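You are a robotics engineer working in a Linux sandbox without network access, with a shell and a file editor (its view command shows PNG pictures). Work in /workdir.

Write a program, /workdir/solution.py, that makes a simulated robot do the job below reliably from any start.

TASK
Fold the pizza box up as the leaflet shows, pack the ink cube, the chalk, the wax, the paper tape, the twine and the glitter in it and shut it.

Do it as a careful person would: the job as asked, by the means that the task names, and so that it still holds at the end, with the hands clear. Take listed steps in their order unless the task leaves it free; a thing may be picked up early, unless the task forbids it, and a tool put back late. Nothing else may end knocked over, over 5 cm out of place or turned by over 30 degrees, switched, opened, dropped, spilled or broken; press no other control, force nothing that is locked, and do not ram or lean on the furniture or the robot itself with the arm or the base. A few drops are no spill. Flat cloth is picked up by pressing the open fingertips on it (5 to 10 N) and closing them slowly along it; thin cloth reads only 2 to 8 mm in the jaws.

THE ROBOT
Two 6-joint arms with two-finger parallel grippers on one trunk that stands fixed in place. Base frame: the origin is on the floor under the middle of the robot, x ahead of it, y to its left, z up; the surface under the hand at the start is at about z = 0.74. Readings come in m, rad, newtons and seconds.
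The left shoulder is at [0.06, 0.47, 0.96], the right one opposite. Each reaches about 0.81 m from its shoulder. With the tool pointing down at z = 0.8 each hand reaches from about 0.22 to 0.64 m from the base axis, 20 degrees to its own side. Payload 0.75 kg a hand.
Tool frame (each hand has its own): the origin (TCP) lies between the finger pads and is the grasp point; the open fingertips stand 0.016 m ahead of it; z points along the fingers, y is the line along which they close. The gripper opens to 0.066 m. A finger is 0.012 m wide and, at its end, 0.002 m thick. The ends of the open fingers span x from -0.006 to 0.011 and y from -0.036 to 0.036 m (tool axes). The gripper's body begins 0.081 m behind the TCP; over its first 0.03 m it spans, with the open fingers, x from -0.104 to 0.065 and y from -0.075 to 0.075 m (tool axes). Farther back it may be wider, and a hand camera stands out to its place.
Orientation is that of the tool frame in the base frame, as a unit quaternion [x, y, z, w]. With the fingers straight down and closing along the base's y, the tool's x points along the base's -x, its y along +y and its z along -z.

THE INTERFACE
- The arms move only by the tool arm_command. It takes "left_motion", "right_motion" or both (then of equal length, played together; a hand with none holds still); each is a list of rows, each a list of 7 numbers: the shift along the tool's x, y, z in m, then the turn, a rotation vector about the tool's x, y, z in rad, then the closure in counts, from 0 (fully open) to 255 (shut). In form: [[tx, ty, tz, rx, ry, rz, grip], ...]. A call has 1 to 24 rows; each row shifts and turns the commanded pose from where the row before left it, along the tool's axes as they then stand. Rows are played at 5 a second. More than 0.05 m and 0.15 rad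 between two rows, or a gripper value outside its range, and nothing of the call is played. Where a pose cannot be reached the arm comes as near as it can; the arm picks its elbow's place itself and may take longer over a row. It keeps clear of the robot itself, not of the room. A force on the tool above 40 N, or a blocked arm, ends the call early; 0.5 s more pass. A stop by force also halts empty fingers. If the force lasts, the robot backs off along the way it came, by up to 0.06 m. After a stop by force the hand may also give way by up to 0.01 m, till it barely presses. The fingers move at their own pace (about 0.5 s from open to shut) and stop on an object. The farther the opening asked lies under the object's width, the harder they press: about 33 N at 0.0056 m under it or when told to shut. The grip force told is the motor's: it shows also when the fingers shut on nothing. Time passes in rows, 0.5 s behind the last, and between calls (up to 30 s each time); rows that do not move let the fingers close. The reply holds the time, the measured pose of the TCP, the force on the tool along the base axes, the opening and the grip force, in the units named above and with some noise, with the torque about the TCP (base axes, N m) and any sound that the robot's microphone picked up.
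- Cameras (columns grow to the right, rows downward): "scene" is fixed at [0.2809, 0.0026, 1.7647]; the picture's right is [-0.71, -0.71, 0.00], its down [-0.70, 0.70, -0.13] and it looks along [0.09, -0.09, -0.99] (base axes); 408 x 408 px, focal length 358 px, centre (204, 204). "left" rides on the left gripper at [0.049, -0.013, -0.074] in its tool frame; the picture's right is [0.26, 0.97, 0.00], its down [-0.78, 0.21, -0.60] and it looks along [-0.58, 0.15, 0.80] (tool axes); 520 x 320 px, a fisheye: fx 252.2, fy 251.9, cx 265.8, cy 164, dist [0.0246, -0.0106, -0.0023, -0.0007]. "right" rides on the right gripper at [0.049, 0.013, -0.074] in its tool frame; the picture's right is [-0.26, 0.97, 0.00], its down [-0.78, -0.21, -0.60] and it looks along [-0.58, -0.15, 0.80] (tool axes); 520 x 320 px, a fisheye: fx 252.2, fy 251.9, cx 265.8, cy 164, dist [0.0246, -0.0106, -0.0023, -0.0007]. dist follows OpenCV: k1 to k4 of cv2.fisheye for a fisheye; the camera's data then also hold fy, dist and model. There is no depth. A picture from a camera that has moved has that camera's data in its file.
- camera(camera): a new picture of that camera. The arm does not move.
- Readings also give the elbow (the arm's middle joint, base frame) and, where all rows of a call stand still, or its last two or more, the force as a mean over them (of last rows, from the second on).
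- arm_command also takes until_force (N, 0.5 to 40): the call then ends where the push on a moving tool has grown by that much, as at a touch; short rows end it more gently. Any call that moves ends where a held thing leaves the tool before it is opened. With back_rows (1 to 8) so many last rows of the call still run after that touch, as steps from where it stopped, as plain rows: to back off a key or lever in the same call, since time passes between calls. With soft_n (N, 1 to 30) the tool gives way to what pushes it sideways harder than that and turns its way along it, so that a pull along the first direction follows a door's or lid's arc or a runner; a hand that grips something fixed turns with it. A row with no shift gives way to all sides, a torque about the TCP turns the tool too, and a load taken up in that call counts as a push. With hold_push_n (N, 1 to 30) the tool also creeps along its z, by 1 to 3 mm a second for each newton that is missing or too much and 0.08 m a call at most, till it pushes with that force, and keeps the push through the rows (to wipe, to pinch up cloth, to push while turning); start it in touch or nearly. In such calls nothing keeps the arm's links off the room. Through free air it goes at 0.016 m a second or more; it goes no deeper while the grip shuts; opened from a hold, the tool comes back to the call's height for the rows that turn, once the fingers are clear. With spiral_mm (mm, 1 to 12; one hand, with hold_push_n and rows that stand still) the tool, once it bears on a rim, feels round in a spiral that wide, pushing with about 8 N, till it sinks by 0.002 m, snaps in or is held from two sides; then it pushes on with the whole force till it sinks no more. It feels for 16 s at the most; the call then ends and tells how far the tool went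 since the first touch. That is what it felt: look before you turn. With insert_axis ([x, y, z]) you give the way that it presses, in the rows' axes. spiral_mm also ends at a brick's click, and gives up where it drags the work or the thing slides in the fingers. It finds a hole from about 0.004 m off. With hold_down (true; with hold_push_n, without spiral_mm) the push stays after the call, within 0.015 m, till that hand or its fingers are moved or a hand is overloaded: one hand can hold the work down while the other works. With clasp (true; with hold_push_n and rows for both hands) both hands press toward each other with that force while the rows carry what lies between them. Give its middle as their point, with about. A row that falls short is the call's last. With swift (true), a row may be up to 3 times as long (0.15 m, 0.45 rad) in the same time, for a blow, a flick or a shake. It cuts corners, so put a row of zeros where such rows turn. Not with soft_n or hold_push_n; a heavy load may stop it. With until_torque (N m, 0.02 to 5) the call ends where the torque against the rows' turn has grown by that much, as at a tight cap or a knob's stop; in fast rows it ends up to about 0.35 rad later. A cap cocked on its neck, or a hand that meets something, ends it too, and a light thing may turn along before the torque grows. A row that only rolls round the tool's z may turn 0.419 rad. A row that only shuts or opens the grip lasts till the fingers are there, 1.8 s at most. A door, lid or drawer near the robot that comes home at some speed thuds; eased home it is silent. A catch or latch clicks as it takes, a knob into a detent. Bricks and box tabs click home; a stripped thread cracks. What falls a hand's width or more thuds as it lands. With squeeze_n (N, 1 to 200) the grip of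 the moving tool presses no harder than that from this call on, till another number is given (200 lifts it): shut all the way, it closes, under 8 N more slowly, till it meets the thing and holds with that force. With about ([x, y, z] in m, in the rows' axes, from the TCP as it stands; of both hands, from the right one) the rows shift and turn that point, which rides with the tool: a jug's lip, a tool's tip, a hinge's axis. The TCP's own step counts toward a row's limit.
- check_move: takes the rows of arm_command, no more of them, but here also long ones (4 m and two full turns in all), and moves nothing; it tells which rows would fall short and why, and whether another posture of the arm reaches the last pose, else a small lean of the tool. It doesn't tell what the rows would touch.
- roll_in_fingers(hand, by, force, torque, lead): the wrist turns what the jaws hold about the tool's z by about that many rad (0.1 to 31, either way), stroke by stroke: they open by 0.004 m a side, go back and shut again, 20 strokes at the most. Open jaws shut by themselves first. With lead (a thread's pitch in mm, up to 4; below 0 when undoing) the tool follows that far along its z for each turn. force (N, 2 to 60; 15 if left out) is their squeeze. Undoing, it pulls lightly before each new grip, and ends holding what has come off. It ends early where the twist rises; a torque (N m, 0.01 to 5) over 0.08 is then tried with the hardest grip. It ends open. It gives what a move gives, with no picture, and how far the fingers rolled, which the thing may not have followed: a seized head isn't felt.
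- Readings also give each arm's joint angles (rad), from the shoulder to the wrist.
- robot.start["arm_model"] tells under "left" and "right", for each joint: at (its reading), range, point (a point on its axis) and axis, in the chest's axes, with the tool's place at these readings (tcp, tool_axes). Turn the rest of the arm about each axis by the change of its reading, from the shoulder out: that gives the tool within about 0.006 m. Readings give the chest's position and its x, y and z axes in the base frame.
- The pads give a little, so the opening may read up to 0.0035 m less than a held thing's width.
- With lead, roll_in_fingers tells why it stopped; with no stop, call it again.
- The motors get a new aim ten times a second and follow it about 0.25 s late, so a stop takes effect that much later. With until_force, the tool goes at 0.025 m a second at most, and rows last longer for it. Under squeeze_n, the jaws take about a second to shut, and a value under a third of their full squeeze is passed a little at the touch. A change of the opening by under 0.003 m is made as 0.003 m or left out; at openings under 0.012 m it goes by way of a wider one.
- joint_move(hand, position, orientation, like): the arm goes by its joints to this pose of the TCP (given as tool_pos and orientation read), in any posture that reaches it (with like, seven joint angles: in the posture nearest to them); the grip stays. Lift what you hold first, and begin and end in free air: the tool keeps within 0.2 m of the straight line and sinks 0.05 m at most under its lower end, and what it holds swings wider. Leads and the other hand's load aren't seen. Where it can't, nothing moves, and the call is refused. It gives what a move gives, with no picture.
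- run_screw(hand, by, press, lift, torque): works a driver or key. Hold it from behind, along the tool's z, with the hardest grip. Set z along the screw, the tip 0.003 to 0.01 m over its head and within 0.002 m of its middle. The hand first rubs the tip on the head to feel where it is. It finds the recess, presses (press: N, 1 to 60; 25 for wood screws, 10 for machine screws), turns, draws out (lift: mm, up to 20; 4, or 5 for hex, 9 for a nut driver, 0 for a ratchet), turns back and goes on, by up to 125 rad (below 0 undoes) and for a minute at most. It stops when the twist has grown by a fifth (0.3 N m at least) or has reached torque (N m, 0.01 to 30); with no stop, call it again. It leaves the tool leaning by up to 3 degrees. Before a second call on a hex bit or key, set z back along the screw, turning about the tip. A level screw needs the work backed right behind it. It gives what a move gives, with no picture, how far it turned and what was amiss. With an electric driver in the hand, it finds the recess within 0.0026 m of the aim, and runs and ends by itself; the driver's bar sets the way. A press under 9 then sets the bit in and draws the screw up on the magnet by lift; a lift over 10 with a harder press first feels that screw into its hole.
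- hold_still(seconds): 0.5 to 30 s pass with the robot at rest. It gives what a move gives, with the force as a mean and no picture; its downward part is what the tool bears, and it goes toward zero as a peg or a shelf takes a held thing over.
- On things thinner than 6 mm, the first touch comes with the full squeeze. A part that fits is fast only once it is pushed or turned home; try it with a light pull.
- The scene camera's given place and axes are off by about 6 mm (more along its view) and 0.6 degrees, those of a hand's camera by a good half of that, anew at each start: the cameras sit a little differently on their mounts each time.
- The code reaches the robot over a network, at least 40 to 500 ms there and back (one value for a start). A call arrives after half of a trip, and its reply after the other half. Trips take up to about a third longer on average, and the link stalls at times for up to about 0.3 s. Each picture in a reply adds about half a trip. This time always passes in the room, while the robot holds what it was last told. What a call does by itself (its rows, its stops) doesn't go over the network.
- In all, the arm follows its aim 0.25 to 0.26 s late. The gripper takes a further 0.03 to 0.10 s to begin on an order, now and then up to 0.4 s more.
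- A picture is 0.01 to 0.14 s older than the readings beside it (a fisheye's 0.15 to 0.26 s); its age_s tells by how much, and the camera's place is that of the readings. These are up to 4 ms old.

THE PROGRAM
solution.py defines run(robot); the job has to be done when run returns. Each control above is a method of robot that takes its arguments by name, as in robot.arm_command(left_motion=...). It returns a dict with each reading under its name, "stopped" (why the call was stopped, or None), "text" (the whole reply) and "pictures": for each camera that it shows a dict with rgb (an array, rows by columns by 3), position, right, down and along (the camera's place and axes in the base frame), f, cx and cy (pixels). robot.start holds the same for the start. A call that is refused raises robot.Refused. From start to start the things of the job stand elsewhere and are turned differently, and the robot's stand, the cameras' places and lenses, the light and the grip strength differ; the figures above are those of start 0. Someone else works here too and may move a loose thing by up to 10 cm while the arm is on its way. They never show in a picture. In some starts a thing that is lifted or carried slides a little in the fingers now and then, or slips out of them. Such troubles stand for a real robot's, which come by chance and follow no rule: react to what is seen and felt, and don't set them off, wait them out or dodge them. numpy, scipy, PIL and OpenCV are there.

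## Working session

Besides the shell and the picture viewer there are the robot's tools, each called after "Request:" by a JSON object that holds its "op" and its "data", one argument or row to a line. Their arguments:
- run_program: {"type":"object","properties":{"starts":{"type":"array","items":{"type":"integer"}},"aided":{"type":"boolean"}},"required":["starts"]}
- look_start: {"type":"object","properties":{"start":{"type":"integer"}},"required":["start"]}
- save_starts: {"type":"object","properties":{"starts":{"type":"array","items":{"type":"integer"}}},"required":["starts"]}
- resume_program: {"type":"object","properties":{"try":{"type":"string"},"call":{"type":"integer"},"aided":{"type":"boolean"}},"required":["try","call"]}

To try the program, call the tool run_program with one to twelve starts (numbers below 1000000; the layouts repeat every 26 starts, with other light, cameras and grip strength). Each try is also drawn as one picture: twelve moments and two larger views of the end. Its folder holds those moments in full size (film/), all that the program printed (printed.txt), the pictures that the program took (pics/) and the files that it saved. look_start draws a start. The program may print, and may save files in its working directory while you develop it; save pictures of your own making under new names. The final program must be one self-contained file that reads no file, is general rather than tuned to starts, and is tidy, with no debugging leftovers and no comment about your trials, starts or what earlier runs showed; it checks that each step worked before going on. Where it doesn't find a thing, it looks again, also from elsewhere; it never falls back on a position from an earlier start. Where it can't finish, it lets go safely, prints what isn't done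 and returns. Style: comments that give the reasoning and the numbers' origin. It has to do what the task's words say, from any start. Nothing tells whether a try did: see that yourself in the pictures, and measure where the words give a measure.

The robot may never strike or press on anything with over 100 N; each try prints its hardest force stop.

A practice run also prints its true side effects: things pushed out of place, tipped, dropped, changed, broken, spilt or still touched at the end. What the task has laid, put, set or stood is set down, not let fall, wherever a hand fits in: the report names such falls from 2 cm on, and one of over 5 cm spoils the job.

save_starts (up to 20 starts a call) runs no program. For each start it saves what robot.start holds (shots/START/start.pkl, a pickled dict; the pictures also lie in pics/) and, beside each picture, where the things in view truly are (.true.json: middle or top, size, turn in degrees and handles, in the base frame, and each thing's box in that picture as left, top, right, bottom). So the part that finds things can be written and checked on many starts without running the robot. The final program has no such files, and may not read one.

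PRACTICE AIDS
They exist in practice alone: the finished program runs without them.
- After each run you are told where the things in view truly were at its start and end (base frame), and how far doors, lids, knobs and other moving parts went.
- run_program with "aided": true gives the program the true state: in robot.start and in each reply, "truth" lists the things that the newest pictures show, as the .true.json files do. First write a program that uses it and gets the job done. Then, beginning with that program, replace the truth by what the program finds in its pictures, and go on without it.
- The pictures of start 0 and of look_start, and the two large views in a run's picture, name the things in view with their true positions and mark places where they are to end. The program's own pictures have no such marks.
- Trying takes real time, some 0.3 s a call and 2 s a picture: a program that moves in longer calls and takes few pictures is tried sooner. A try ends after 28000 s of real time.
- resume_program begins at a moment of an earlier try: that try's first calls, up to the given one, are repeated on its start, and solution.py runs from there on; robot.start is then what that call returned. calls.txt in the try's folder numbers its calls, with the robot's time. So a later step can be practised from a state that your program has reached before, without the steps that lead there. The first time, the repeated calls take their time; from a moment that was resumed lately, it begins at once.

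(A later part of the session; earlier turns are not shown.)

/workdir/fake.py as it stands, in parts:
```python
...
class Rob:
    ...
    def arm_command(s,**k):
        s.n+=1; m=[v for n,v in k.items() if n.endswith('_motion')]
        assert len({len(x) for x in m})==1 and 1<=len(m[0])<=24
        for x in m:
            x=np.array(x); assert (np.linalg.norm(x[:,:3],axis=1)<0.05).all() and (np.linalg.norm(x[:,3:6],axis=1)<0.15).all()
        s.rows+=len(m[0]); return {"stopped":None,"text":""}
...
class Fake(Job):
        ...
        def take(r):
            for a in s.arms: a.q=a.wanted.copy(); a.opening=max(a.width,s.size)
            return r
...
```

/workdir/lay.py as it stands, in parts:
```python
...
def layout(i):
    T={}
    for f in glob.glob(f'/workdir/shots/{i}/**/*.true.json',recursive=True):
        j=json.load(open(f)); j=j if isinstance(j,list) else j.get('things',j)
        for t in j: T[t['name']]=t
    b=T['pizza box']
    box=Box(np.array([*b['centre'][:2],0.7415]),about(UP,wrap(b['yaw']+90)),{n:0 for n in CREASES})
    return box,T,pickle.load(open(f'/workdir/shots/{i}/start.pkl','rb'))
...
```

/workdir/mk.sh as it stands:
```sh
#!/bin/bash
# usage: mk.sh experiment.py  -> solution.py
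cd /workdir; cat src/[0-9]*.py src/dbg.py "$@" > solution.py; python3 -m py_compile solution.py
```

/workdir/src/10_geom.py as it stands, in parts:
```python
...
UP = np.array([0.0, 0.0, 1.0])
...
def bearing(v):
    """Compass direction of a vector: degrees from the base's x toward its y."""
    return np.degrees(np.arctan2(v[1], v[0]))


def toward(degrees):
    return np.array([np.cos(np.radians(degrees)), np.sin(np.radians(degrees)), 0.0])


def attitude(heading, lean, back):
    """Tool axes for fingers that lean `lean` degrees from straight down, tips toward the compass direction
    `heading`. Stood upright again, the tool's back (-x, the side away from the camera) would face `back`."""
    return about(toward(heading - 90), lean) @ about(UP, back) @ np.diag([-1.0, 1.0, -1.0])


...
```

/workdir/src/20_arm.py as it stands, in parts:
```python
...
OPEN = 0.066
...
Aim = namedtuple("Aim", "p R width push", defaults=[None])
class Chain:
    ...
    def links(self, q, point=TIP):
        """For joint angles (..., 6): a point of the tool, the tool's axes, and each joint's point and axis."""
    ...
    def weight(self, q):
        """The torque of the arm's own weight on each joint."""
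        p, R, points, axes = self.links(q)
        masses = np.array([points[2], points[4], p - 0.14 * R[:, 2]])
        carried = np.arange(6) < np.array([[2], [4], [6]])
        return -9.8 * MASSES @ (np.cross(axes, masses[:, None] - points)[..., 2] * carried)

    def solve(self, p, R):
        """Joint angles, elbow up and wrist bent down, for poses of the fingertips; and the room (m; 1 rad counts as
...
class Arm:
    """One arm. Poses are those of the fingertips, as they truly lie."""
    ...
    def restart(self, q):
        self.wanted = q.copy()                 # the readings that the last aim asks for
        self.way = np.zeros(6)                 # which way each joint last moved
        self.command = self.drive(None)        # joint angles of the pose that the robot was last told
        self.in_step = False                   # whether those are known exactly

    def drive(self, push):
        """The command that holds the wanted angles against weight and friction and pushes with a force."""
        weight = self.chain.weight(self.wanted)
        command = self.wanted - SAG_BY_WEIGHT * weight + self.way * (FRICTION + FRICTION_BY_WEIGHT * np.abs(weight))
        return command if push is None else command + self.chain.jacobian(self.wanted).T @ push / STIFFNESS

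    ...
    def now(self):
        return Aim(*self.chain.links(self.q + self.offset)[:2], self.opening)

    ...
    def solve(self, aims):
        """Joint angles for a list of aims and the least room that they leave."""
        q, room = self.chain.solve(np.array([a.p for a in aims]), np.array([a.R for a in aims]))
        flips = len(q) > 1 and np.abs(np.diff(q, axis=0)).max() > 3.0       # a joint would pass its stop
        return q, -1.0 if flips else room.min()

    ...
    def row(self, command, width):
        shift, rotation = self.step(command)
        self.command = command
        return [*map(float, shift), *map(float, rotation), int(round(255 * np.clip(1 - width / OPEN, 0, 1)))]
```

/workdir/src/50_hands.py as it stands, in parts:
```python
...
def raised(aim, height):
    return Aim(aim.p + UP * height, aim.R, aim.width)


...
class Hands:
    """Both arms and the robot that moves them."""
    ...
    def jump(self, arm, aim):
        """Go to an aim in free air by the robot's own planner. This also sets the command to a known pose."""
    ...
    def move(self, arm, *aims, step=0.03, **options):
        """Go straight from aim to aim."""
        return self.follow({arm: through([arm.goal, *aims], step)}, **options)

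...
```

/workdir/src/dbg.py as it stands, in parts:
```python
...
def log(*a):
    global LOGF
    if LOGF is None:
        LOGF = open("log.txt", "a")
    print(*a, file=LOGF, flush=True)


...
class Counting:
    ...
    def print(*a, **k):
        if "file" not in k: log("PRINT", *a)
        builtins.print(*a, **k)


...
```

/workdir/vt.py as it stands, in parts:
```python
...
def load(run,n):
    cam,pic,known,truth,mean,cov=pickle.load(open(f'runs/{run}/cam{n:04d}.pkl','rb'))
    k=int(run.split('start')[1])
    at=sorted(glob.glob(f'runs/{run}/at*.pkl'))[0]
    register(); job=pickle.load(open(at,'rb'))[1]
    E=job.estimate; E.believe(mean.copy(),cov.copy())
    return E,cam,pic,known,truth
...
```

```bash
cd /workdir && export OMP_NUM_THREADS=1 && python3 - <<'EOF'
from lay import *
np.set_printoptions(precision=2,suppress=True,linewidth=200)
for k in (0,5):
    D=pickle.load(open(f'runs/075_start{k}/k.pkl','rb'))
    box,T,s=layout(k)
    for name in ("left","right"):
        arm=Arm(name,s); c=box.origin
        away = bearing(c - arm.chain.shoulder)
        q=arm.solve([Aim(np.array([c[0], c[1]+0.05*arm.side, 0.745]), attitude(away, 10, away), 0.0)])[0][0]
        p,_,pts,axes=arm.chain.links(q,np.zeros(3)); Jv=np.cross(axes,p-pts)
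        d=[x for x in D if x[0]==arm.side]
        dq=np.array([x[2] for x in d]);tau=np.array([x[3] for x in d]);F=np.array([x[5] for x in d])
        Tq=np.linalg.lstsq(axes,(-tau-F@Jv.T).T,rcond=None)[0].T
        print(k,name,"q",q, "resid",np.abs(Tq@axes.T+F@Jv.T+tau).max())
        if k==0: print(np.c_[F,Tq,dq*1000])
        for j in range(6):
            A=np.c_[-F@Jv[j],-Tq@axes[j],np.ones(len(d))]
            cf=np.linalg.lstsq(A,dq[:,j],rcond=None)[0]
            print("  ",j,"1/c",1/cf[:2],"off",cf[2]*1000,"rms mrad %.2f"%(1000*np.sqrt(np.mean((A@cf-dq[:,j])**2))),"std %.2f"%(1000*dq[:,j].std()))
EOF
```

```text
0 left q [ 0.96  0.77  1.43  0.01  0.77 -0.06] resid 0.04893046490864483
[[ -5.3    6.4   14.7   -0.08  -0.1   -0.05  -6.03   8.88   8.97   2.    -4.6   -1.02]
 [ -1.2   -2.6    8.7   -0.29  -0.01   0.14 -20.11   0.81  12.    -8.8    3.11  -7.61]
 [ -1.1    5.1   11.1   -0.18  -0.18  -0.04   4.15   8.5   14.2    4.09  -3.72   0.63]
 [  2.8   -8.9   16.9    0.27   0.44   0.16 -17.18  21.69  12.14 -11.35   1.95  -6.35]
 [  1.8   -5.1   21.5   -0.19  -0.08   0.07  -9.67  34.53  28.93  -5.5   15.25  -5.06]
 [ -5.2    5.2   22.    -0.1    0.09   0.13 -12.13  23.15  13.86  -5.26  -5.01 -11.04]
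 [  2.     0.9   18.9    0.42   0.28   0.04  16.08  14.67   3.6    9.72  -0.88  -8.13]
 [  1.2   -3.5   24.7    0.38   0.33  -0.02  -1.97  30.39   7.83  -3.28   9.11   3.61]
 [  7.6  -13.6   20.3    0.1    0.29   0.06  -8.27  28.19  22.64  -2.96  21.08   2.34]
 [ -2.7    2.9   24.8   -0.05  -0.01   0.01   0.62  33.97  17.16  -2.25   6.82   4.18]
 [ -2.4   -3.4   16.    -0.1    0.22   0.19 -21.5   17.44   8.7  -14.33  14.4   -4.5 ]
 [ -9.3   11.8   24.1    0.13   0.01  -0.03  -7.14  17.55   1.83  -1.94  -5.07  -2.65]]
   0 1/c [  96.36 -123.28] off -0.802312419438324 rms mrad 3.54 std 10.25
   1 1/c [261.32  78.32] off -16.48439405133954 rms mrad 2.57 std 10.24
   2 1/c [423.28  39.91] off 2.7003879422820605 rms mrad 2.31 std 7.31
   3 1/c [ 44.51 134.08] off 1.2280466365472609 rms mrad 1.84 std 6.33
   4 1/c [196.44 119.66] off 2.019965418737317 rms mrad 4.67 std 8.59
   5 1/c [-0.15 33.17] off -1.0023574707059058 rms mrad 3.63 std 4.75
0 right q [ 0.93  0.71  1.56  0.02  0.7  -0.07] resid 0.022959085282959757
[[  3.9    2.2   25.2   -0.49   0.23   0.17  14.31  27.68  14.96   6.03  10.18   1.99]
 [  6.7    3.7   16.1   -0.32   0.28   0.01  19.12  11.84  10.19   6.83   5.8   -6.22]
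 [  1.9    8.7   16.8   -0.25   0.42  -0.16 -21.59  15.81   4.94 -10.07  10.74  -6.68]
 [  0.1   -3.1   22.5   -0.04   0.1   -0.05  13.37  23.51  11.4    6.92  10.66  -7.68]
 [  0.6   -1.7   18.5   -0.5    0.31   0.03  14.14   8.71   3.8    1.63  -2.79  -6.42]
 [  2.7    4.2   20.3    0.22  -0.05  -0.1   -7.89  25.07  22.07  -7.1   14.46  -4.76]
 [  3.6    1.4   22.7   -0.3    0.11   0.12   9.31  24.69  14.2    2.3    2.07   8.73]
 [ -4.9   -3.8   16.9    0.19  -0.    -0.04 -17.28  16.61  10.07  -3.94   2.9   -3.2 ]
 [ -2.5    0.6   15.9   -0.08   0.08  -0.   -17.26  15.48   6.07  -9.08   6.78  -7.37]
 [  5.     9.2   19.4   -0.36   0.19  -0.01 -11.62  19.19  26.95  -2.41   5.45  -2.63]
 [ -5.9   -4.4   17.9    0.08   0.1   -0.02 -18.53  16.55   2.37  -4.6   -5.79  -3.47]
 [  4.7    3.4   24.4   -0.25   0.03   0.01   9.09  28.53  20.8    5.35  10.93  -1.57]]
   0 1/c [  74.21 -876.16] off -1.609638996810306 rms mrad 3.20 std 15.01
   1 1/c [341.03  70.77] off -7.755434832511824 rms mrad 1.93 std 6.09
   2 1/c [318.41  58.66] off -2.823403862976337 rms mrad 3.63 std 7.46
   3 1/c [ 52.53 211.07] off -0.07340343613767152 rms mrad 2.30 std 6.05
   4 1/c [220.64  82.82] off 3.715137352119882 rms mrad 3.92 std 5.77
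   5 1/c [ 1.51 28.94] off -2.950121749916108 rms mrad 3.23 std 4.51
5 left q [ 0.99  0.84  1.28  0.01  0.84 -0.06] resid 0.030045892466090574
   0 1/c [78.9  40.79] off -1.9464146331069936 rms mrad 2.09 std 10.89
   1 1/c [307.81  47.47] off -12.648648175388013 rms mrad 3.75 std 10.23
   2 1/c [436.99  71.76] off -1.146363507227536 rms mrad 3.34 std 7.93
   3 1/c [45.38 93.56] off -0.4877011570875798 rms mrad 2.41 std 6.51
   4 1/c [206.36  52.37] off 2.7663780326292207 rms mrad 1.48 std 7.54
   5 1/c [-0.15 58.88] off 0.8281566644764591 rms mrad 3.06 std 3.96
5 right q [ 0.89  0.66  1.66  0.02  0.65 -0.08] resid 0.0328876663983082
   0 1/c [ 73.01 481.79] off 1.9275750923396127 rms mrad 3.28 std 13.94
   1 1/c [296.4   53.85] off -11.572994931192556 rms mrad 1.98 std 6.27
   2 1/c [380.81  65.78] off 1.3821607195216192 rms mrad 3.90 std 7.00
   3 1/c [43.59 41.79] off 1.5435161488809632 rms mrad 4.14 std 8.35
   4 1/c [223.74  80.4 ] off -1.1847713445367902 rms mrad 3.51 std 6.04
   5 1/c [ 0.09 27.6 ] off -0.4722708496939101 rms mrad 4.56 std 5.26
```

```bash
cd /workdir && export OMP_NUM_THREADS=1 && python3 - <<'EOF'
from lay import *
np.set_printoptions(precision=2,suppress=True,linewidth=200)
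AA=[];BB=[]
for k in (0,5):
    D=pickle.load(open(f'runs/075_start{k}/k.pkl','rb'))
    box,T,s=layout(k)
    for name in ("left","right"):
        arm=Arm(name,s); c=box.origin
        away = bearing(c - arm.chain.shoulder)
        q=arm.solve([Aim(np.array([c[0], c[1]+0.05*arm.side, 0.745]), attitude(away, 10, away), 0.0)])[0][0]
        p,_,pts,axes=arm.chain.links(q,np.zeros(3)); Jv=np.cross(axes,p-pts)
        d=[x for x in D if x[0]==arm.side]
        dq=np.array([x[2] for x in d]);tau=np.array([x[3] for x in d]);F=np.array([x[5] for x in d])
        Tq=np.linalg.lstsq(axes,(-tau-F@Jv.T).T,rcond=None)[0].T
        # free linear map
        X=np.c_[dq,np.ones(len(d))]
        M=np.linalg.lstsq(X,np.c_[F,Tq],rcond=None)[0]
        print(k,name,"free rms",np.sqrt(((X@M-np.c_[F,Tq])**2).sum(0)/(len(d)-7)))
        if k==0: print(M[:6].T/1000); print("P",-np.linalg.pinv(Jv)); print("Jinv",-np.linalg.inv(np.c_[Jv,axes]))
        P=-np.linalg.pinv(Jv)
        A=np.concatenate([P*(x-dq.mean(0)) for x in dq]); B=(F-F.mean(0)).ravel()
        K=np.linalg.lstsq(A,B,rcond=None)[0]; print("K",K,"rms",np.sqrt(np.mean((A@K-B)**2)))
        AA.append(A);BB.append(B)
A=np.vstack(AA);B=np.concatenate(BB);K=np.linalg.lstsq(A,B,rcond=None)[0]; print("K",K,"rms",np.sqrt(np.mean((A@K-B)**2)))
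EOF
```

```text
0 left free rms [3.9  5.68 1.44 0.19 0.19 0.03]
[[ 0.39 -0.16  0.18 -0.34  0.4  -0.18]
 [-0.29  0.16 -0.15  0.5  -0.66  0.27]
 [-0.4   0.68 -0.39  0.71 -0.03 -0.04]
 [ 0.    0.01 -0.03  0.01  0.01 -0.01]
 [ 0.01  0.01 -0.02 -0.01  0.01 -0.01]
 [ 0.01 -0.    0.   -0.02  0.   -0.01]]
P [[ 1.45 -0.77  1.33  0.38  1.14 -0.  ]
 [ 1.02  1.12 -1.93  0.27 -1.65  0.  ]
 [ 0.    2.3  -0.64  0.   -1.11  0.  ]]
Jinv [[ 1.66 -1.6   3.26 -0.39 -1.67  1.9 ]
 [ 1.16  2.3  -4.67 -0.32  2.37  1.39]
 [ 0.    2.04 -0.02  0.03 -2.01 -0.04]
 [-0.23 -0.39  0.92  0.88 -1.34 -0.77]
 [ 0.33 -0.28  0.64 -1.23 -0.94  1.06]
 [-0.07  0.01 -0.01  0.27  0.02 -1.24]]
K [    47.24    226.8     135.02    293.6     338.2  352912.6 ] rms 3.247499055328612
0 right free rms [2.39 3.74 1.32 0.26 0.15 0.07]
[[ 0.13 -0.51  0.26 -0.01  0.47  0.43]
 [-0.05 -0.72  0.31 -0.03  0.69  0.57]
 [ 0.11  0.53  0.   -0.07 -0.16 -0.07]
 [-0.01  0.03 -0.   -0.01 -0.02 -0.03]
 [-0.   -0.03 -0.01  0.01  0.02  0.02]
 [ 0.    0.   -0.    0.   -0.    0.01]]
P [[ 1.49 -0.8   1.38  0.37  1.11 -0.  ]
 [-1.11 -1.08  1.87 -0.29  1.49  0.  ]
 [ 0.    2.41 -0.68  0.   -1.09  0.  ]]
Jinv [[ 1.7  -1.54  3.13 -0.42 -1.62  1.98]
 [-1.27 -2.06  4.21  0.38 -2.13 -1.56]
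 [-0.    2.13 -0.02  0.04 -2.11 -0.05]
 [ 0.25  0.34 -0.83 -1.    1.28  0.92]
 [ 0.34 -0.26  0.62 -1.29 -0.96  1.17]
 [ 0.07 -0.01  0.01 -0.29 -0.02  1.27]]
K [     69.58     290.65     185.57      -6.22     220.3  -272222.12] rms 2.2729301201963783
5 left free rms [3.67 5.12 1.6  0.3  0.15 0.04]
K [     74.97     235.24     286.64      43.29     228.62 -147802.89] rms 3.007134208261301
5 right free rms [0.98 1.03 2.11 0.15 0.08 0.05]
K [    62.77    336.75    176.38     87.56    410.53 -85903.48] rms 1.8724794266254867
K [     60.39     249.29     188.03     129.49     297.32 -129535.67] rms 2.775549769088984
```

```bash
cd /workdir && cat > ex/k.py <<'EOF'


def run(robot):
    H = Hands(robot); data = []
    for arm in H.arms.values():
        H.jump(arm, Aim(np.array([0.28, arm.side * 0.5, 0.95]), attitude(0, 0, 0), OPEN))
    for arm, c, lean in ((H.left, (0.55, 0.39), 10), (H.left, (0.55, 0.39), 45), (H.right, (0.56, -0.22), 12), (H.right, (0.5, -0.45), 0)):
        c = np.array([*c, 0.742])
        away = bearing(c - arm.chain.shoulder)
        aim = Aim(c, attitude(away, lean, away + (90 if lean > 30 else 0)), 0.0)
        if arm.solve([aim, raised(aim, 0.06)])[1] < 0.0: print("skip", c, lean); continue
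        H.jump(arm, raised(aim, 0.06))
        H.move(arm, raised(aim, 0.02), rest=1); H.move(arm, aim, step=0.004)
        rad, tan = toward(away), toward(away + 90)
        fs = [-UP * z for z in (3, 6, 9, 12, 15)] + [-UP * 13 + rad * r for r in (-3, -6, -3, 0, 3, 6, 3)] + [-UP * 13 + tan * r for r in (-4, -8, -4, 0, 4, 8, 4)] + [-UP * z for z in (12, 9, 6, 3)]
        for f in fs:
            cmd = arm.drive(f)
            r = H.take(robot.arm_command(**{arm.name + "_motion": [arm.row(cmd, 0.0)] + [arm.row(cmd, 0.0)] * 3}))
            if r["stopped"] or "out of reach" in r["text"]:
                print(r["text"]); arm.restart(arm.q); break
            B = np.array([rad, tan, UP])
            data.append((arm.side, lean, arm.q.copy(), cmd, arm.force, np.array(r[arm.name + "_torque"]), f, B))
            log(arm.name, lean, B @ f, "F", B @ arm.force, "dq", (cmd - arm.q) * 1000, "moved", B @ (arm.now.p - aim.p) * 1000)
        H.move(arm, raised(aim, 0.06))
    pickle.dump(data, open("k.pkl", "wb"))
EOF
./mk.sh ex/k.py
```

```text
(no output)
```

Request:
{"op": "run_program", "data": {
  "starts": [0]
}}

```text
start 0: the program ran to its end; ended at 127 s after 83 calls; force stops 0; side effects: none; picture: runs/076_start0/film.png
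truly, at the start (base frame, m): pizza box middle [0.36, -0.014, 0.741], turned -94.0 degrees; ink cube middle [0.562, 0.249, 0.757], turned 103.0 degrees; pizza box inside top [0.361, -0.014, 0.743], turned -94.0 degrees; chalk middle [0.491, 0.226, 0.757], turned 108.0 degrees; wax middle [0.42, 0.203, 0.757], turned 113.0 degrees; paper tape middle [0.436, -0.245, 0.757], turned 116.0 degrees; twine middle [0.372, -0.283, 0.757], turned 121.0 degrees; glitter middle [0.307, -0.321, 0.757], turned 126.0 degrees; pizza box right side middle [0.353, -0.12, 0.741], turned to 0.0 degrees (shut 90.0, open 0.0); pizza box right back ear middle [0.441, -0.125, 0.741], turned to 0.0 degrees (shut 90.0, open 0.0); second narrow board middle [0.372, -0.283, 0.744], turned 121.0 degrees; pizza box right front ear middle [0.263, -0.114, 0.741], turned to 0.0 degrees (shut 90.0, open 0.0); pizza box right lid wing middle [0.528, -0.121, 0.741], turned to 0.0 degrees (shut 90.0, open 0.0); pizza box back wall middle [0.448, -0.02, 0.741], turned to -0.0 degrees (shut 90.0, open 0.0); pizza box left side middle [0.366, 0.092, 0.741], turned to 0.0 degrees (shut 90.0, open 0.0); pizza box left front ear middle [0.277, 0.097, 0.741], turned to 0.0 degrees (shut 90.0, open 0.0)
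truly, at the end (base frame, m): pizza box middle [0.36, -0.014, 0.741], turned -94.0 degrees; ink cube middle [0.562, 0.249, 0.757], turned 103.0 degrees; pizza box inside top [0.361, -0.014, 0.743], turned -94.0 degrees; chalk middle [0.491, 0.226, 0.757], turned 108.0 degrees; wax middle [0.42, 0.203, 0.757], turned 113.0 degrees; paper tape middle [0.436, -0.245, 0.757], turned 116.0 degrees; twine middle [0.372, -0.283, 0.757], turned 121.0 degrees; glitter middle [0.307, -0.321, 0.757], turned 126.0 degrees; first narrow board middle [0.491, 0.226, 0.744], turned 108.0 degrees; second narrow board middle [0.372, -0.283, 0.744], turned 121.0 degrees; pizza box left lid wing middle [0.54, 0.071, 0.741], turned to 0.0 degrees (shut 90.0, open 0.0); pizza box left back ear middle [0.454, 0.086, 0.741], turned to 0.0 degrees (shut 90.0, open 0.0); pizza box right lid wing middle [0.528, -0.121, 0.741], turned to 0.0 degrees (shut 90.0, open 0.0); pizza box right back ear middle [0.441, -0.125, 0.741], turned to 0.0 degrees (shut 90.0, open 0.0); pizza box left side middle [0.366, 0.092, 0.741], turned to 0.0 degrees (shut 90.0, open 0.0); pizza box right side middle [0.353, -0.12, 0.741], turned to 0.0 degrees (shut 90.0, open 0.0)
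truly, parts that move: pizza box right side turns from 90 (shut) to 0 (open) degrees: 0 at the start, 0 to 0 on the way, 0 at the end; pizza box right back ear turns from 90 (shut) to 0 (open) degrees: 0 at the start, 0 to 0 on the way, 0 at the end; pizza box right front ear turns from 90 (shut) to 0 (open) degrees: 0 at the start, 0 to 0 on the way, 0 at the end; pizza box right lid wing turns from 90 (shut) to 0 (open) degrees: 0 at the start, 0 to 0 on the way, 0 at the end; pizza box back wall turns from 90 (shut) to 0 (open) degrees: -0 at the start, -0 to -0 on the way, -0 at the end; pizza box left side turns from 90 (shut) to 0 (open) degrees: 0 at the start, 0 to 0 on the way, 0 at the end; pizza box left front ear turns from 90 (shut) to 0 (open) degrees: 0 at the start, 0 to 0 on the way, 0 at the end; pizza box front wall turns from 90 (shut) to 0 (open) degrees: -0 at the start, -0 to -0 on the way, -0 at the end
skip [0.6 0.4 0.7] 45
```

```bash
cd /workdir && cat runs/076_start0/log.txt
```

```text
left 10 [ 0.  0. -3.] F [-1.9  0.4 13.6] dq [ 1.3  5.2  1.3 -0.  -5.9  1.8] moved [-2.9  0.7 -0.6]
left 10 [ 0.  0. -6.] F [ 0.3  0.1 18.3] dq [ 0.3 14.7  7.1  3.  -1.8 -3.2] moved [-2.8  0.6 -0.7]
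left 10 [ 0.  0. -9.] F [ 6.6  0.4 21.6] dq [ 1.7 24.2 12.5 -1.9  2.6  3.8] moved [-2.8  0.6 -0.8]
left 10 [  0.   0. -12.] F [ 2.   0.  26.2] dq [ 2.1 33.3 19.  -2.3  5.2  3.8] moved [-2.8  0.8 -0.9]
left 10 [  0.   0. -15.] F [ 6.3  0.5 28.1] dq [ 2.1 42.4 25.5 -2.4  7.9  3.8] moved [-2.8  0.8 -0.9]
left 10 [ -3.   0. -13.] F [12.6  0.3 26.1] dq [ 1.2 40.5 31.4 -0.1 22.1  0.8] moved [-2.8  0.7 -0.9]
left 10 [ -6.   0. -13.] F [23.3  0.3 26.3] dq [ 1.2 44.9 41.5 -0.1 37.9  0.8] moved [-2.9  0.6 -0.8]
left 10 [ -3.   0. -13.] F [12.5  0.1 27.3] dq [ 0.8 40.8 31.2  1.8 21.9 -1.2] moved [-2.9  0.7 -0.8]
left 10 [  0.   0. -13.] F [ 7.1  0.6 29. ] dq [ 1.5 36.7 19.9 -0.   8.5  0.8] moved [-2.7  0.8 -0.9]
left 10 [  3.  -0. -13.] F [-0.1 -0.1 31.7] dq [ 1.7 32.7  7.6  0.1 -2.5  1.8] moved [-2.5  0.9 -1.3]
left 10 [  6.  -0. -13.] F [-19.7  -0.3  30.1] dq [  1.7  28.   -0.6   0.1 -22.3   1.8] moved [-2.5  0.9 -1.1]
left 10 [  3.  -0. -13.] F [-2.2  0.  31.8] dq [ 1.7 32.1  9.   0.1 -4.7  0.8] moved [-2.5  0.9 -1.2]
left 10 [  0.  -4. -13.] F [-5.8  2.8 30.5] dq [27.2 36.3 19.8 12.5  9.6  4.5] moved [-2.6  0.8 -1.1]
left 10 [  0.  -8. -13.] F [ 1.   7.1 31.5] dq [53.4 35.6 20.9 22.5  8.2 10.2] moved [-2.6  0.7 -1.2]
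left 10 [  0.  -4. -13.] F [-2.7  3.7 30.6] dq [29.  35.8 20.9  6.4  8.1  9.5] moved [-2.6  0.8 -1.1]
left 10 [  0.   0. -13.] F [ 3.5 -0.2 30. ] dq [ 4.3 36.2 20.1 -9.3  8.8  8.8] moved [-2.7  0.9 -1.1]
left 10 [ -0.   4. -13.] F [ 7.  -4.6 31.5] dq [-22.1  36.3  19.7 -17.9   9.5   3.1] moved [-2.7  1.1 -1.1]
left 10 [ -0.   8. -13.] F [ 8.  -7.6 31. ] dq [-51.5  37.1  18.  -17.6  11.7 -12.5] moved [-2.7  1.  -1.1]
left 10 [ -0.   4. -13.] F [12.2 -3.1 29.8] dq [-26.8  37.   18.2  -1.9  11.9 -11.9] moved [-2.6  0.9 -1.1]
left 10 [  0.   0. -12.] F [ 9.7  0.3 29.7] dq [ 1.5 34.1 15.3 -0.  12.5  0.8] moved [-2.6  0.8 -1.1]
left 10 [ 0.  0. -9.] F [-5.   0.3 25. ] dq [ 1.5 25.1  8.6 -0.   9.8  1.8] moved [-2.6  0.8 -1.1]
left 10 [ 0.  0. -6.] F [-6.2 -0.1 20.2] dq [ 2.1 15.1  4.6 -2.3  2.7  3.8] moved [-2.7  0.8 -0.9]
left 10 [ 0.  0. -3.] F [-9.6  0.9 14.1] dq [ 0.   5.7 -0.7  4.9 -2.4 -3.2] moved [-2.8  0.7 -0.7]
right 12 [ 0.  0. -3.] F [ 3.  -0.3 16.6] dq [-0.7  6.   2.4  1.9 -2.4  1. ] moved [-1.6  0.1 -0.1]
right 12 [ 0.  0. -6.] F [ 5.2  0.2 18.1] dq [ 0.3 16.4  9.7 -2.1  0.7  2. ] moved [-1.6  0.1 -0.1]
right 12 [ 0.  0. -9.] F [ 3.4 -0.3 22.8] dq [ 0.4 27.8 14.6 -2.1  7.6  2. ] moved [-1.6  0.1 -0.2]
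right 12 [  0.   0. -12.] F [ 2.3  0.1 28.3] dq [-0.9 38.2 21.8  2.8 10.6 -1. ] moved [-1.7  0.  -0.3]
right 12 [  0.   0. -15.] F [-5.2  0.4 30.4] dq [ 0.8 48.1 29.9 -2.  13.   2. ] moved [-1.7 -0.2 -0.4]
right 12 [ -3.   0. -13.] F [17.4  0.5 28.2] dq [ 1.  45.2 34.3 -2.9 26.8  4. ] moved [-1.7 -0.2 -0.4]
right 12 [ -6.   0. -13.] F [14.8 -0.5 24. ] dq [ 0.8 49.8 43.7 -3.  39.6  4. ] moved [-2.2 -0.1 -0.2]
right 12 [ -3.   0. -13.] F [17.   0.9 26.4] dq [ 1.1 45.4 34.7 -2.9 24.   4. ] moved [-2.1 -0.2 -0.3]
right 12 [  0.   0. -13.] F [-5.9  0.3 29.3] dq [ 0.2 41.3 25.5  0.1  8.2  1. ] moved [-2.  -0.2 -0.3]
right 12 [  3.  -0. -13.] F [-13.5   0.8  31.8] dq [ 0.9 36.5 17.  -2.  -7.5  2. ] moved [-1.9 -0.2 -0.4]
right 12 [  6.  -0. -13.] F [-15.7  -0.2  32.7] dq [  0.9  32.3   7.8  -1.9 -23.3   2. ] moved [-1.8 -0.3 -0.4]
right 12 [  3.  -0. -13.] F [-12.6  -0.4  32. ] dq [ 0.9 36.5 17.  -2.  -7.5  4. ] moved [-1.9 -0.2 -0.4]
right 12 [  0.  -4. -13.] F [ 0.6  3.7 32.8] dq [-27.8  41.   25.7 -15.8   8.4  -1.6] moved [-2.  -0.5 -0.3]
right 12 [  0.  -8. -13.] F [-5.8  7.8 30.1] dq [-57.5  40.9  26.1 -26.7   6.8  -7.3] moved [-2.2 -0.6 -0.3]
right 12 [  0.  -4. -13.] F [ 1.   4.5 30.1] dq [-29.9  40.6  26.5  -8.8   6.6  -4.6] moved [-2.1 -0.4 -0.4]
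right 12 [  0.   0. -13.] F [-5.2  0.4 29.5] dq [-1.8 40.1 27.6  7.1  6.  -3. ] moved [-2.  -0.2 -0.4]
right 12 [ -0.   4. -13.] F [-4.2 -4.2 29.7] dq [30.4 40.2 27.7  8.9  6.1  9.7] moved [-1.9 -0.  -0.3]
right 12 [ -0.   8. -13.] F [ 5.1 -7.8 27.9] dq [58.3 39.9 28.6 25.8  4.8 10.4] moved [-1.9  0.2 -0.3]
right 12 [ -0.   4. -13.] F [-5.6 -3.8 28.4] dq [29.2 40.  28.2 13.1  4.5  4.7] moved [-2.1 -0.  -0.3]
right 12 [  0.   0. -12.] F [-3.6 -0.5 28.9] dq [ 0.8 36.5 25.9 -2.   3.5  1. ] moved [-2.  -0.2 -0.3]
right 12 [ 0.  0. -9.] F [-8.3  0.2 21. ] dq [ 0.7 26.1 19.4 -2.  -1.6  2. ] moved [-2.1 -0.2 -0.1]
right 12 [ 0.  0. -6.] F [-8.3  0.6 17.5] dq [ 0.7 15.6 12.  -2.  -4.7  1. ] moved [-2.1 -0.1 -0.1]
right 12 [ 0.  0. -3.] F [-3.8 -0.3 15.1] dq [ 0.3  5.3  4.6 -0.1 -7.9  1. ] moved [-2.1 -0.2  0. ]
right 0 [ 0.  0. -3.] F [ 4.5 -0.2 10.2] dq [-0.7 -0.7  4.4 -0.4  0.3 -3. ] moved [-0.4  0.3 -1.8]
right 0 [ 0.  0. -6.] F [ 7.3 -0.3 14.1] dq [-0.7  8.1  8.  -0.4  3.4 -3. ] moved [-0.3  0.3 -1.9]
right 0 [ 0.  0. -9.] F [ 6.6  0.7 16.8] dq [-1.8 16.1 13.4  2.9  3.2 -6. ] moved [-0.3  0.3 -2. ]
right 0 [  0.   0. -12.] F [ 1.  -0.2 22.1] dq [-1.8 24.4 18.1  2.9  4.5 -4. ] moved [-0.3  0.3 -2.2]
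right 0 [  0.   0. -15.] F [ 0.8 -0.6 25.3] dq [-1.4 32.5 23.4  2.   4.3 -4. ] moved [-0.3  0.3 -2.2]
right 0 [ -3.  -0. -13.] F [15.5 -0.1 22.6] dq [-1.7 31.1 30.5  2.9 20.7 -6. ] moved [-0.3  0.2 -2.2]
right 0 [ -6.  -0. -13.] F [20.1  0.5 21.1] dq [-0.5 35.2 41.4 -0.4 35.  -3. ] moved [-0.5  0.2 -2.1]
right 0 [ -3.  -0. -13.] F [14.   0.4 23.5] dq [-1.4 31.8 29.4  2.  21.  -4. ] moved [-0.5  0.3 -2.2]
right 0 [  0.   0. -13.] F [ 6.9  0.1 24.4] dq [-1.4 27.8 18.6  2.   5.3 -4. ] moved [-0.5  0.3 -2.2]
right 0 [  3.   0. -13.] F [-8.5 -0.1 24.3] dq [ -0.9  23.5   8.1   0.2 -10.4  -4. ] moved [-0.4  0.3 -2.3]
right 0 [  6.   0. -13.] F [-9.9  0.3 28.3] dq [ -0.3  20.3  -4.6  -0.3 -22.3  -3. ] moved [-0.2  0.1 -2.3]
right 0 [  3.   0. -13.] F [-7.3  0.  24.5] dq [-0.5 24.5  6.3 -0.3 -7.9 -3. ] moved [-0.4  0.2 -2.2]
right 0 [ -0.  -4. -13.] F [ 8.7  3.9 25.2] dq [-23.3  28.4  16.9 -15.1   8.3  -4.6] moved [-0.4  0.1 -2.3]
right 0 [ -0.  -8. -13.] F [ 1.4  8.  23.7] dq [-45.7  28.4  16.8 -31.3   8.3  -0.3] moved [-0.5 -0.1 -2.3]
right 0 [ -0.  -4. -13.] F [ 5.9  4.1 24.9] dq [-25.4  28.4  16.9  -9.1   8.3  -3.6] moved [-0.4  0.1 -2.3]
right 0 [  0.   0. -13.] F [-2.4 -1.1 24.1] dq [-0.5 28.6 17.3 -0.3  6.6  2. ] moved [-0.6  0.2 -2.1]
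right 0 [  0.   4. -13.] F [-0.1 -4.8 23.9] dq [20.8 28.2 18.1 18.2  5.9 -5.3] moved [-0.5  0.5 -2.1]
right 0 [  0.   8. -13.] F [-0.8 -9.1 23.4] dq [46.9 28.1 18.2 24.   6.   0.4] moved [-0.4  0.6 -2.1]
right 0 [  0.   4. -13.] F [ 4.3 -4.8 25.3] dq [24.7 28.1 18.2  7.8  6.  -2.3] moved [-0.4  0.4 -2.1]
right 0 [  0.   0. -12.] F [ 7.8 -0.3 24.8] dq [ 1.7 25.2 16.5 -6.9  6.2 -3. ] moved [-0.4  0.3 -2.2]
right 0 [ 0.  0. -9.] F [ 5.4 -0.  19.8] dq [ 0.  17.2 10.9 -2.2  6.2 -4. ] moved [-0.5  0.3 -2.1]
right 0 [ 0.  0. -6.] F [-3.2 -0.2 14.3] dq [-0.2  9.3  5.7 -2.2  5.4 -3. ] moved [-0.6  0.4 -1.9]
right 0 [ 0.  0. -3.] F [-5.  -0.8  7.4] dq [-0.2  1.3  0.8 -2.2  3.9 -3. ] moved [-0.8  0.4 -1.7]
```

```bash
cd /workdir && export OMP_NUM_THREADS=1 && python3 - <<'EOF'
from lay import *
np.set_printoptions(precision=2,suppress=True,linewidth=200)
D=pickle.load(open(f'runs/076_start0/k.pkl','rb'))
box,T,s=layout(0)
arms={1:Arm("left",s),-1:Arm("right",s)}
groups={}
for side,lean,q,cmd,F,Tq,f,B in D:
    a=arms[side]; p,_,pts,axes=a.chain.links(q,np.zeros(3))
    tau=-(np.cross(axes,p-pts)@F+axes@Tq)
    groups.setdefault((side,lean),[]).append((cmd-q,tau,a.chain.weight(q),-(np.cross(axes,p-pts)@F),Tq))
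for g,d in groups.items():
    dq,tau,w,tf,Tq=(np.array(x) for x in zip(*d))
    print(g,"w",w.mean(0),"Tq std",Tq.std(0))
    for j in range(6):
        A=np.c_[dq[:,j],np.ones(len(d))]
        c=np.linalg.lstsq(A,tau[:,j],rcond=None)[0]; r=A@c-tau[:,j]
        print("  ",j,"K %.0f +- %.0f"%(c[0],r.std()/dq[:,j].std()/np.sqrt(len(d))),"off %.2f"%c[1],"rms %.2f"%r.std(), "sag mrad/Nm %.2f"%(1000*c[1]/c[0]/w[0,j]) if j in(1,2) else "")
EOF
```

```text
(1, 10) w [ 0.    9.61  4.04 -0.    0.09 -0.  ] Tq std [0.09 0.29 0.08]
   0 K 65 +- 3 off -0.03 rms 0.24 
   1 K 298 +- 19 off 4.16 rms 0.97 sag mrad/Nm 1.45
   2 K 330 +- 37 off 2.22 rms 1.84 sag mrad/Nm 1.66
   3 K 48 +- 5 off -0.03 rms 0.18 
   4 K 137 +- 13 off 0.11 rms 0.71 
   5 K 10 +- 3 off -0.05 rms 0.08 
(-1, 12) w [ 0.   10.78  4.58 -0.    0.12 -0.  ] Tq std [0.17 0.26 0.07]
   0 K 73 +- 2 off -0.08 rms 0.23 
   1 K 235 +- 19 off 6.26 rms 1.09 sag mrad/Nm 2.47
   2 K 243 +- 42 off 1.73 rms 2.01 sag mrad/Nm 1.55
   3 K 53 +- 4 off 0.06 rms 0.16 
   4 K 123 +- 12 off -0.04 rms 0.72 
   5 K 20 +- 3 off -0.02 rms 0.06 
(-1, 0) w [ 0.    9.12  3.77 -0.   -0.03 -0.  ] Tq std [0.13 0.29 0.09]
   0 K 79 +- 2 off 0.14 rms 0.16 
   1 K 262 +- 21 off 4.19 rms 0.96 sag mrad/Nm 1.75
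   2 K 287 +- 31 off 1.54 rms 1.45 sag mrad/Nm 1.42
   3 K 54 +- 4 off 0.04 rms 0.18 
   4 K 129 +- 11 off -0.06 rms 0.55 
   5 K 14 +- 10 off 0.04 rms 0.09 
```

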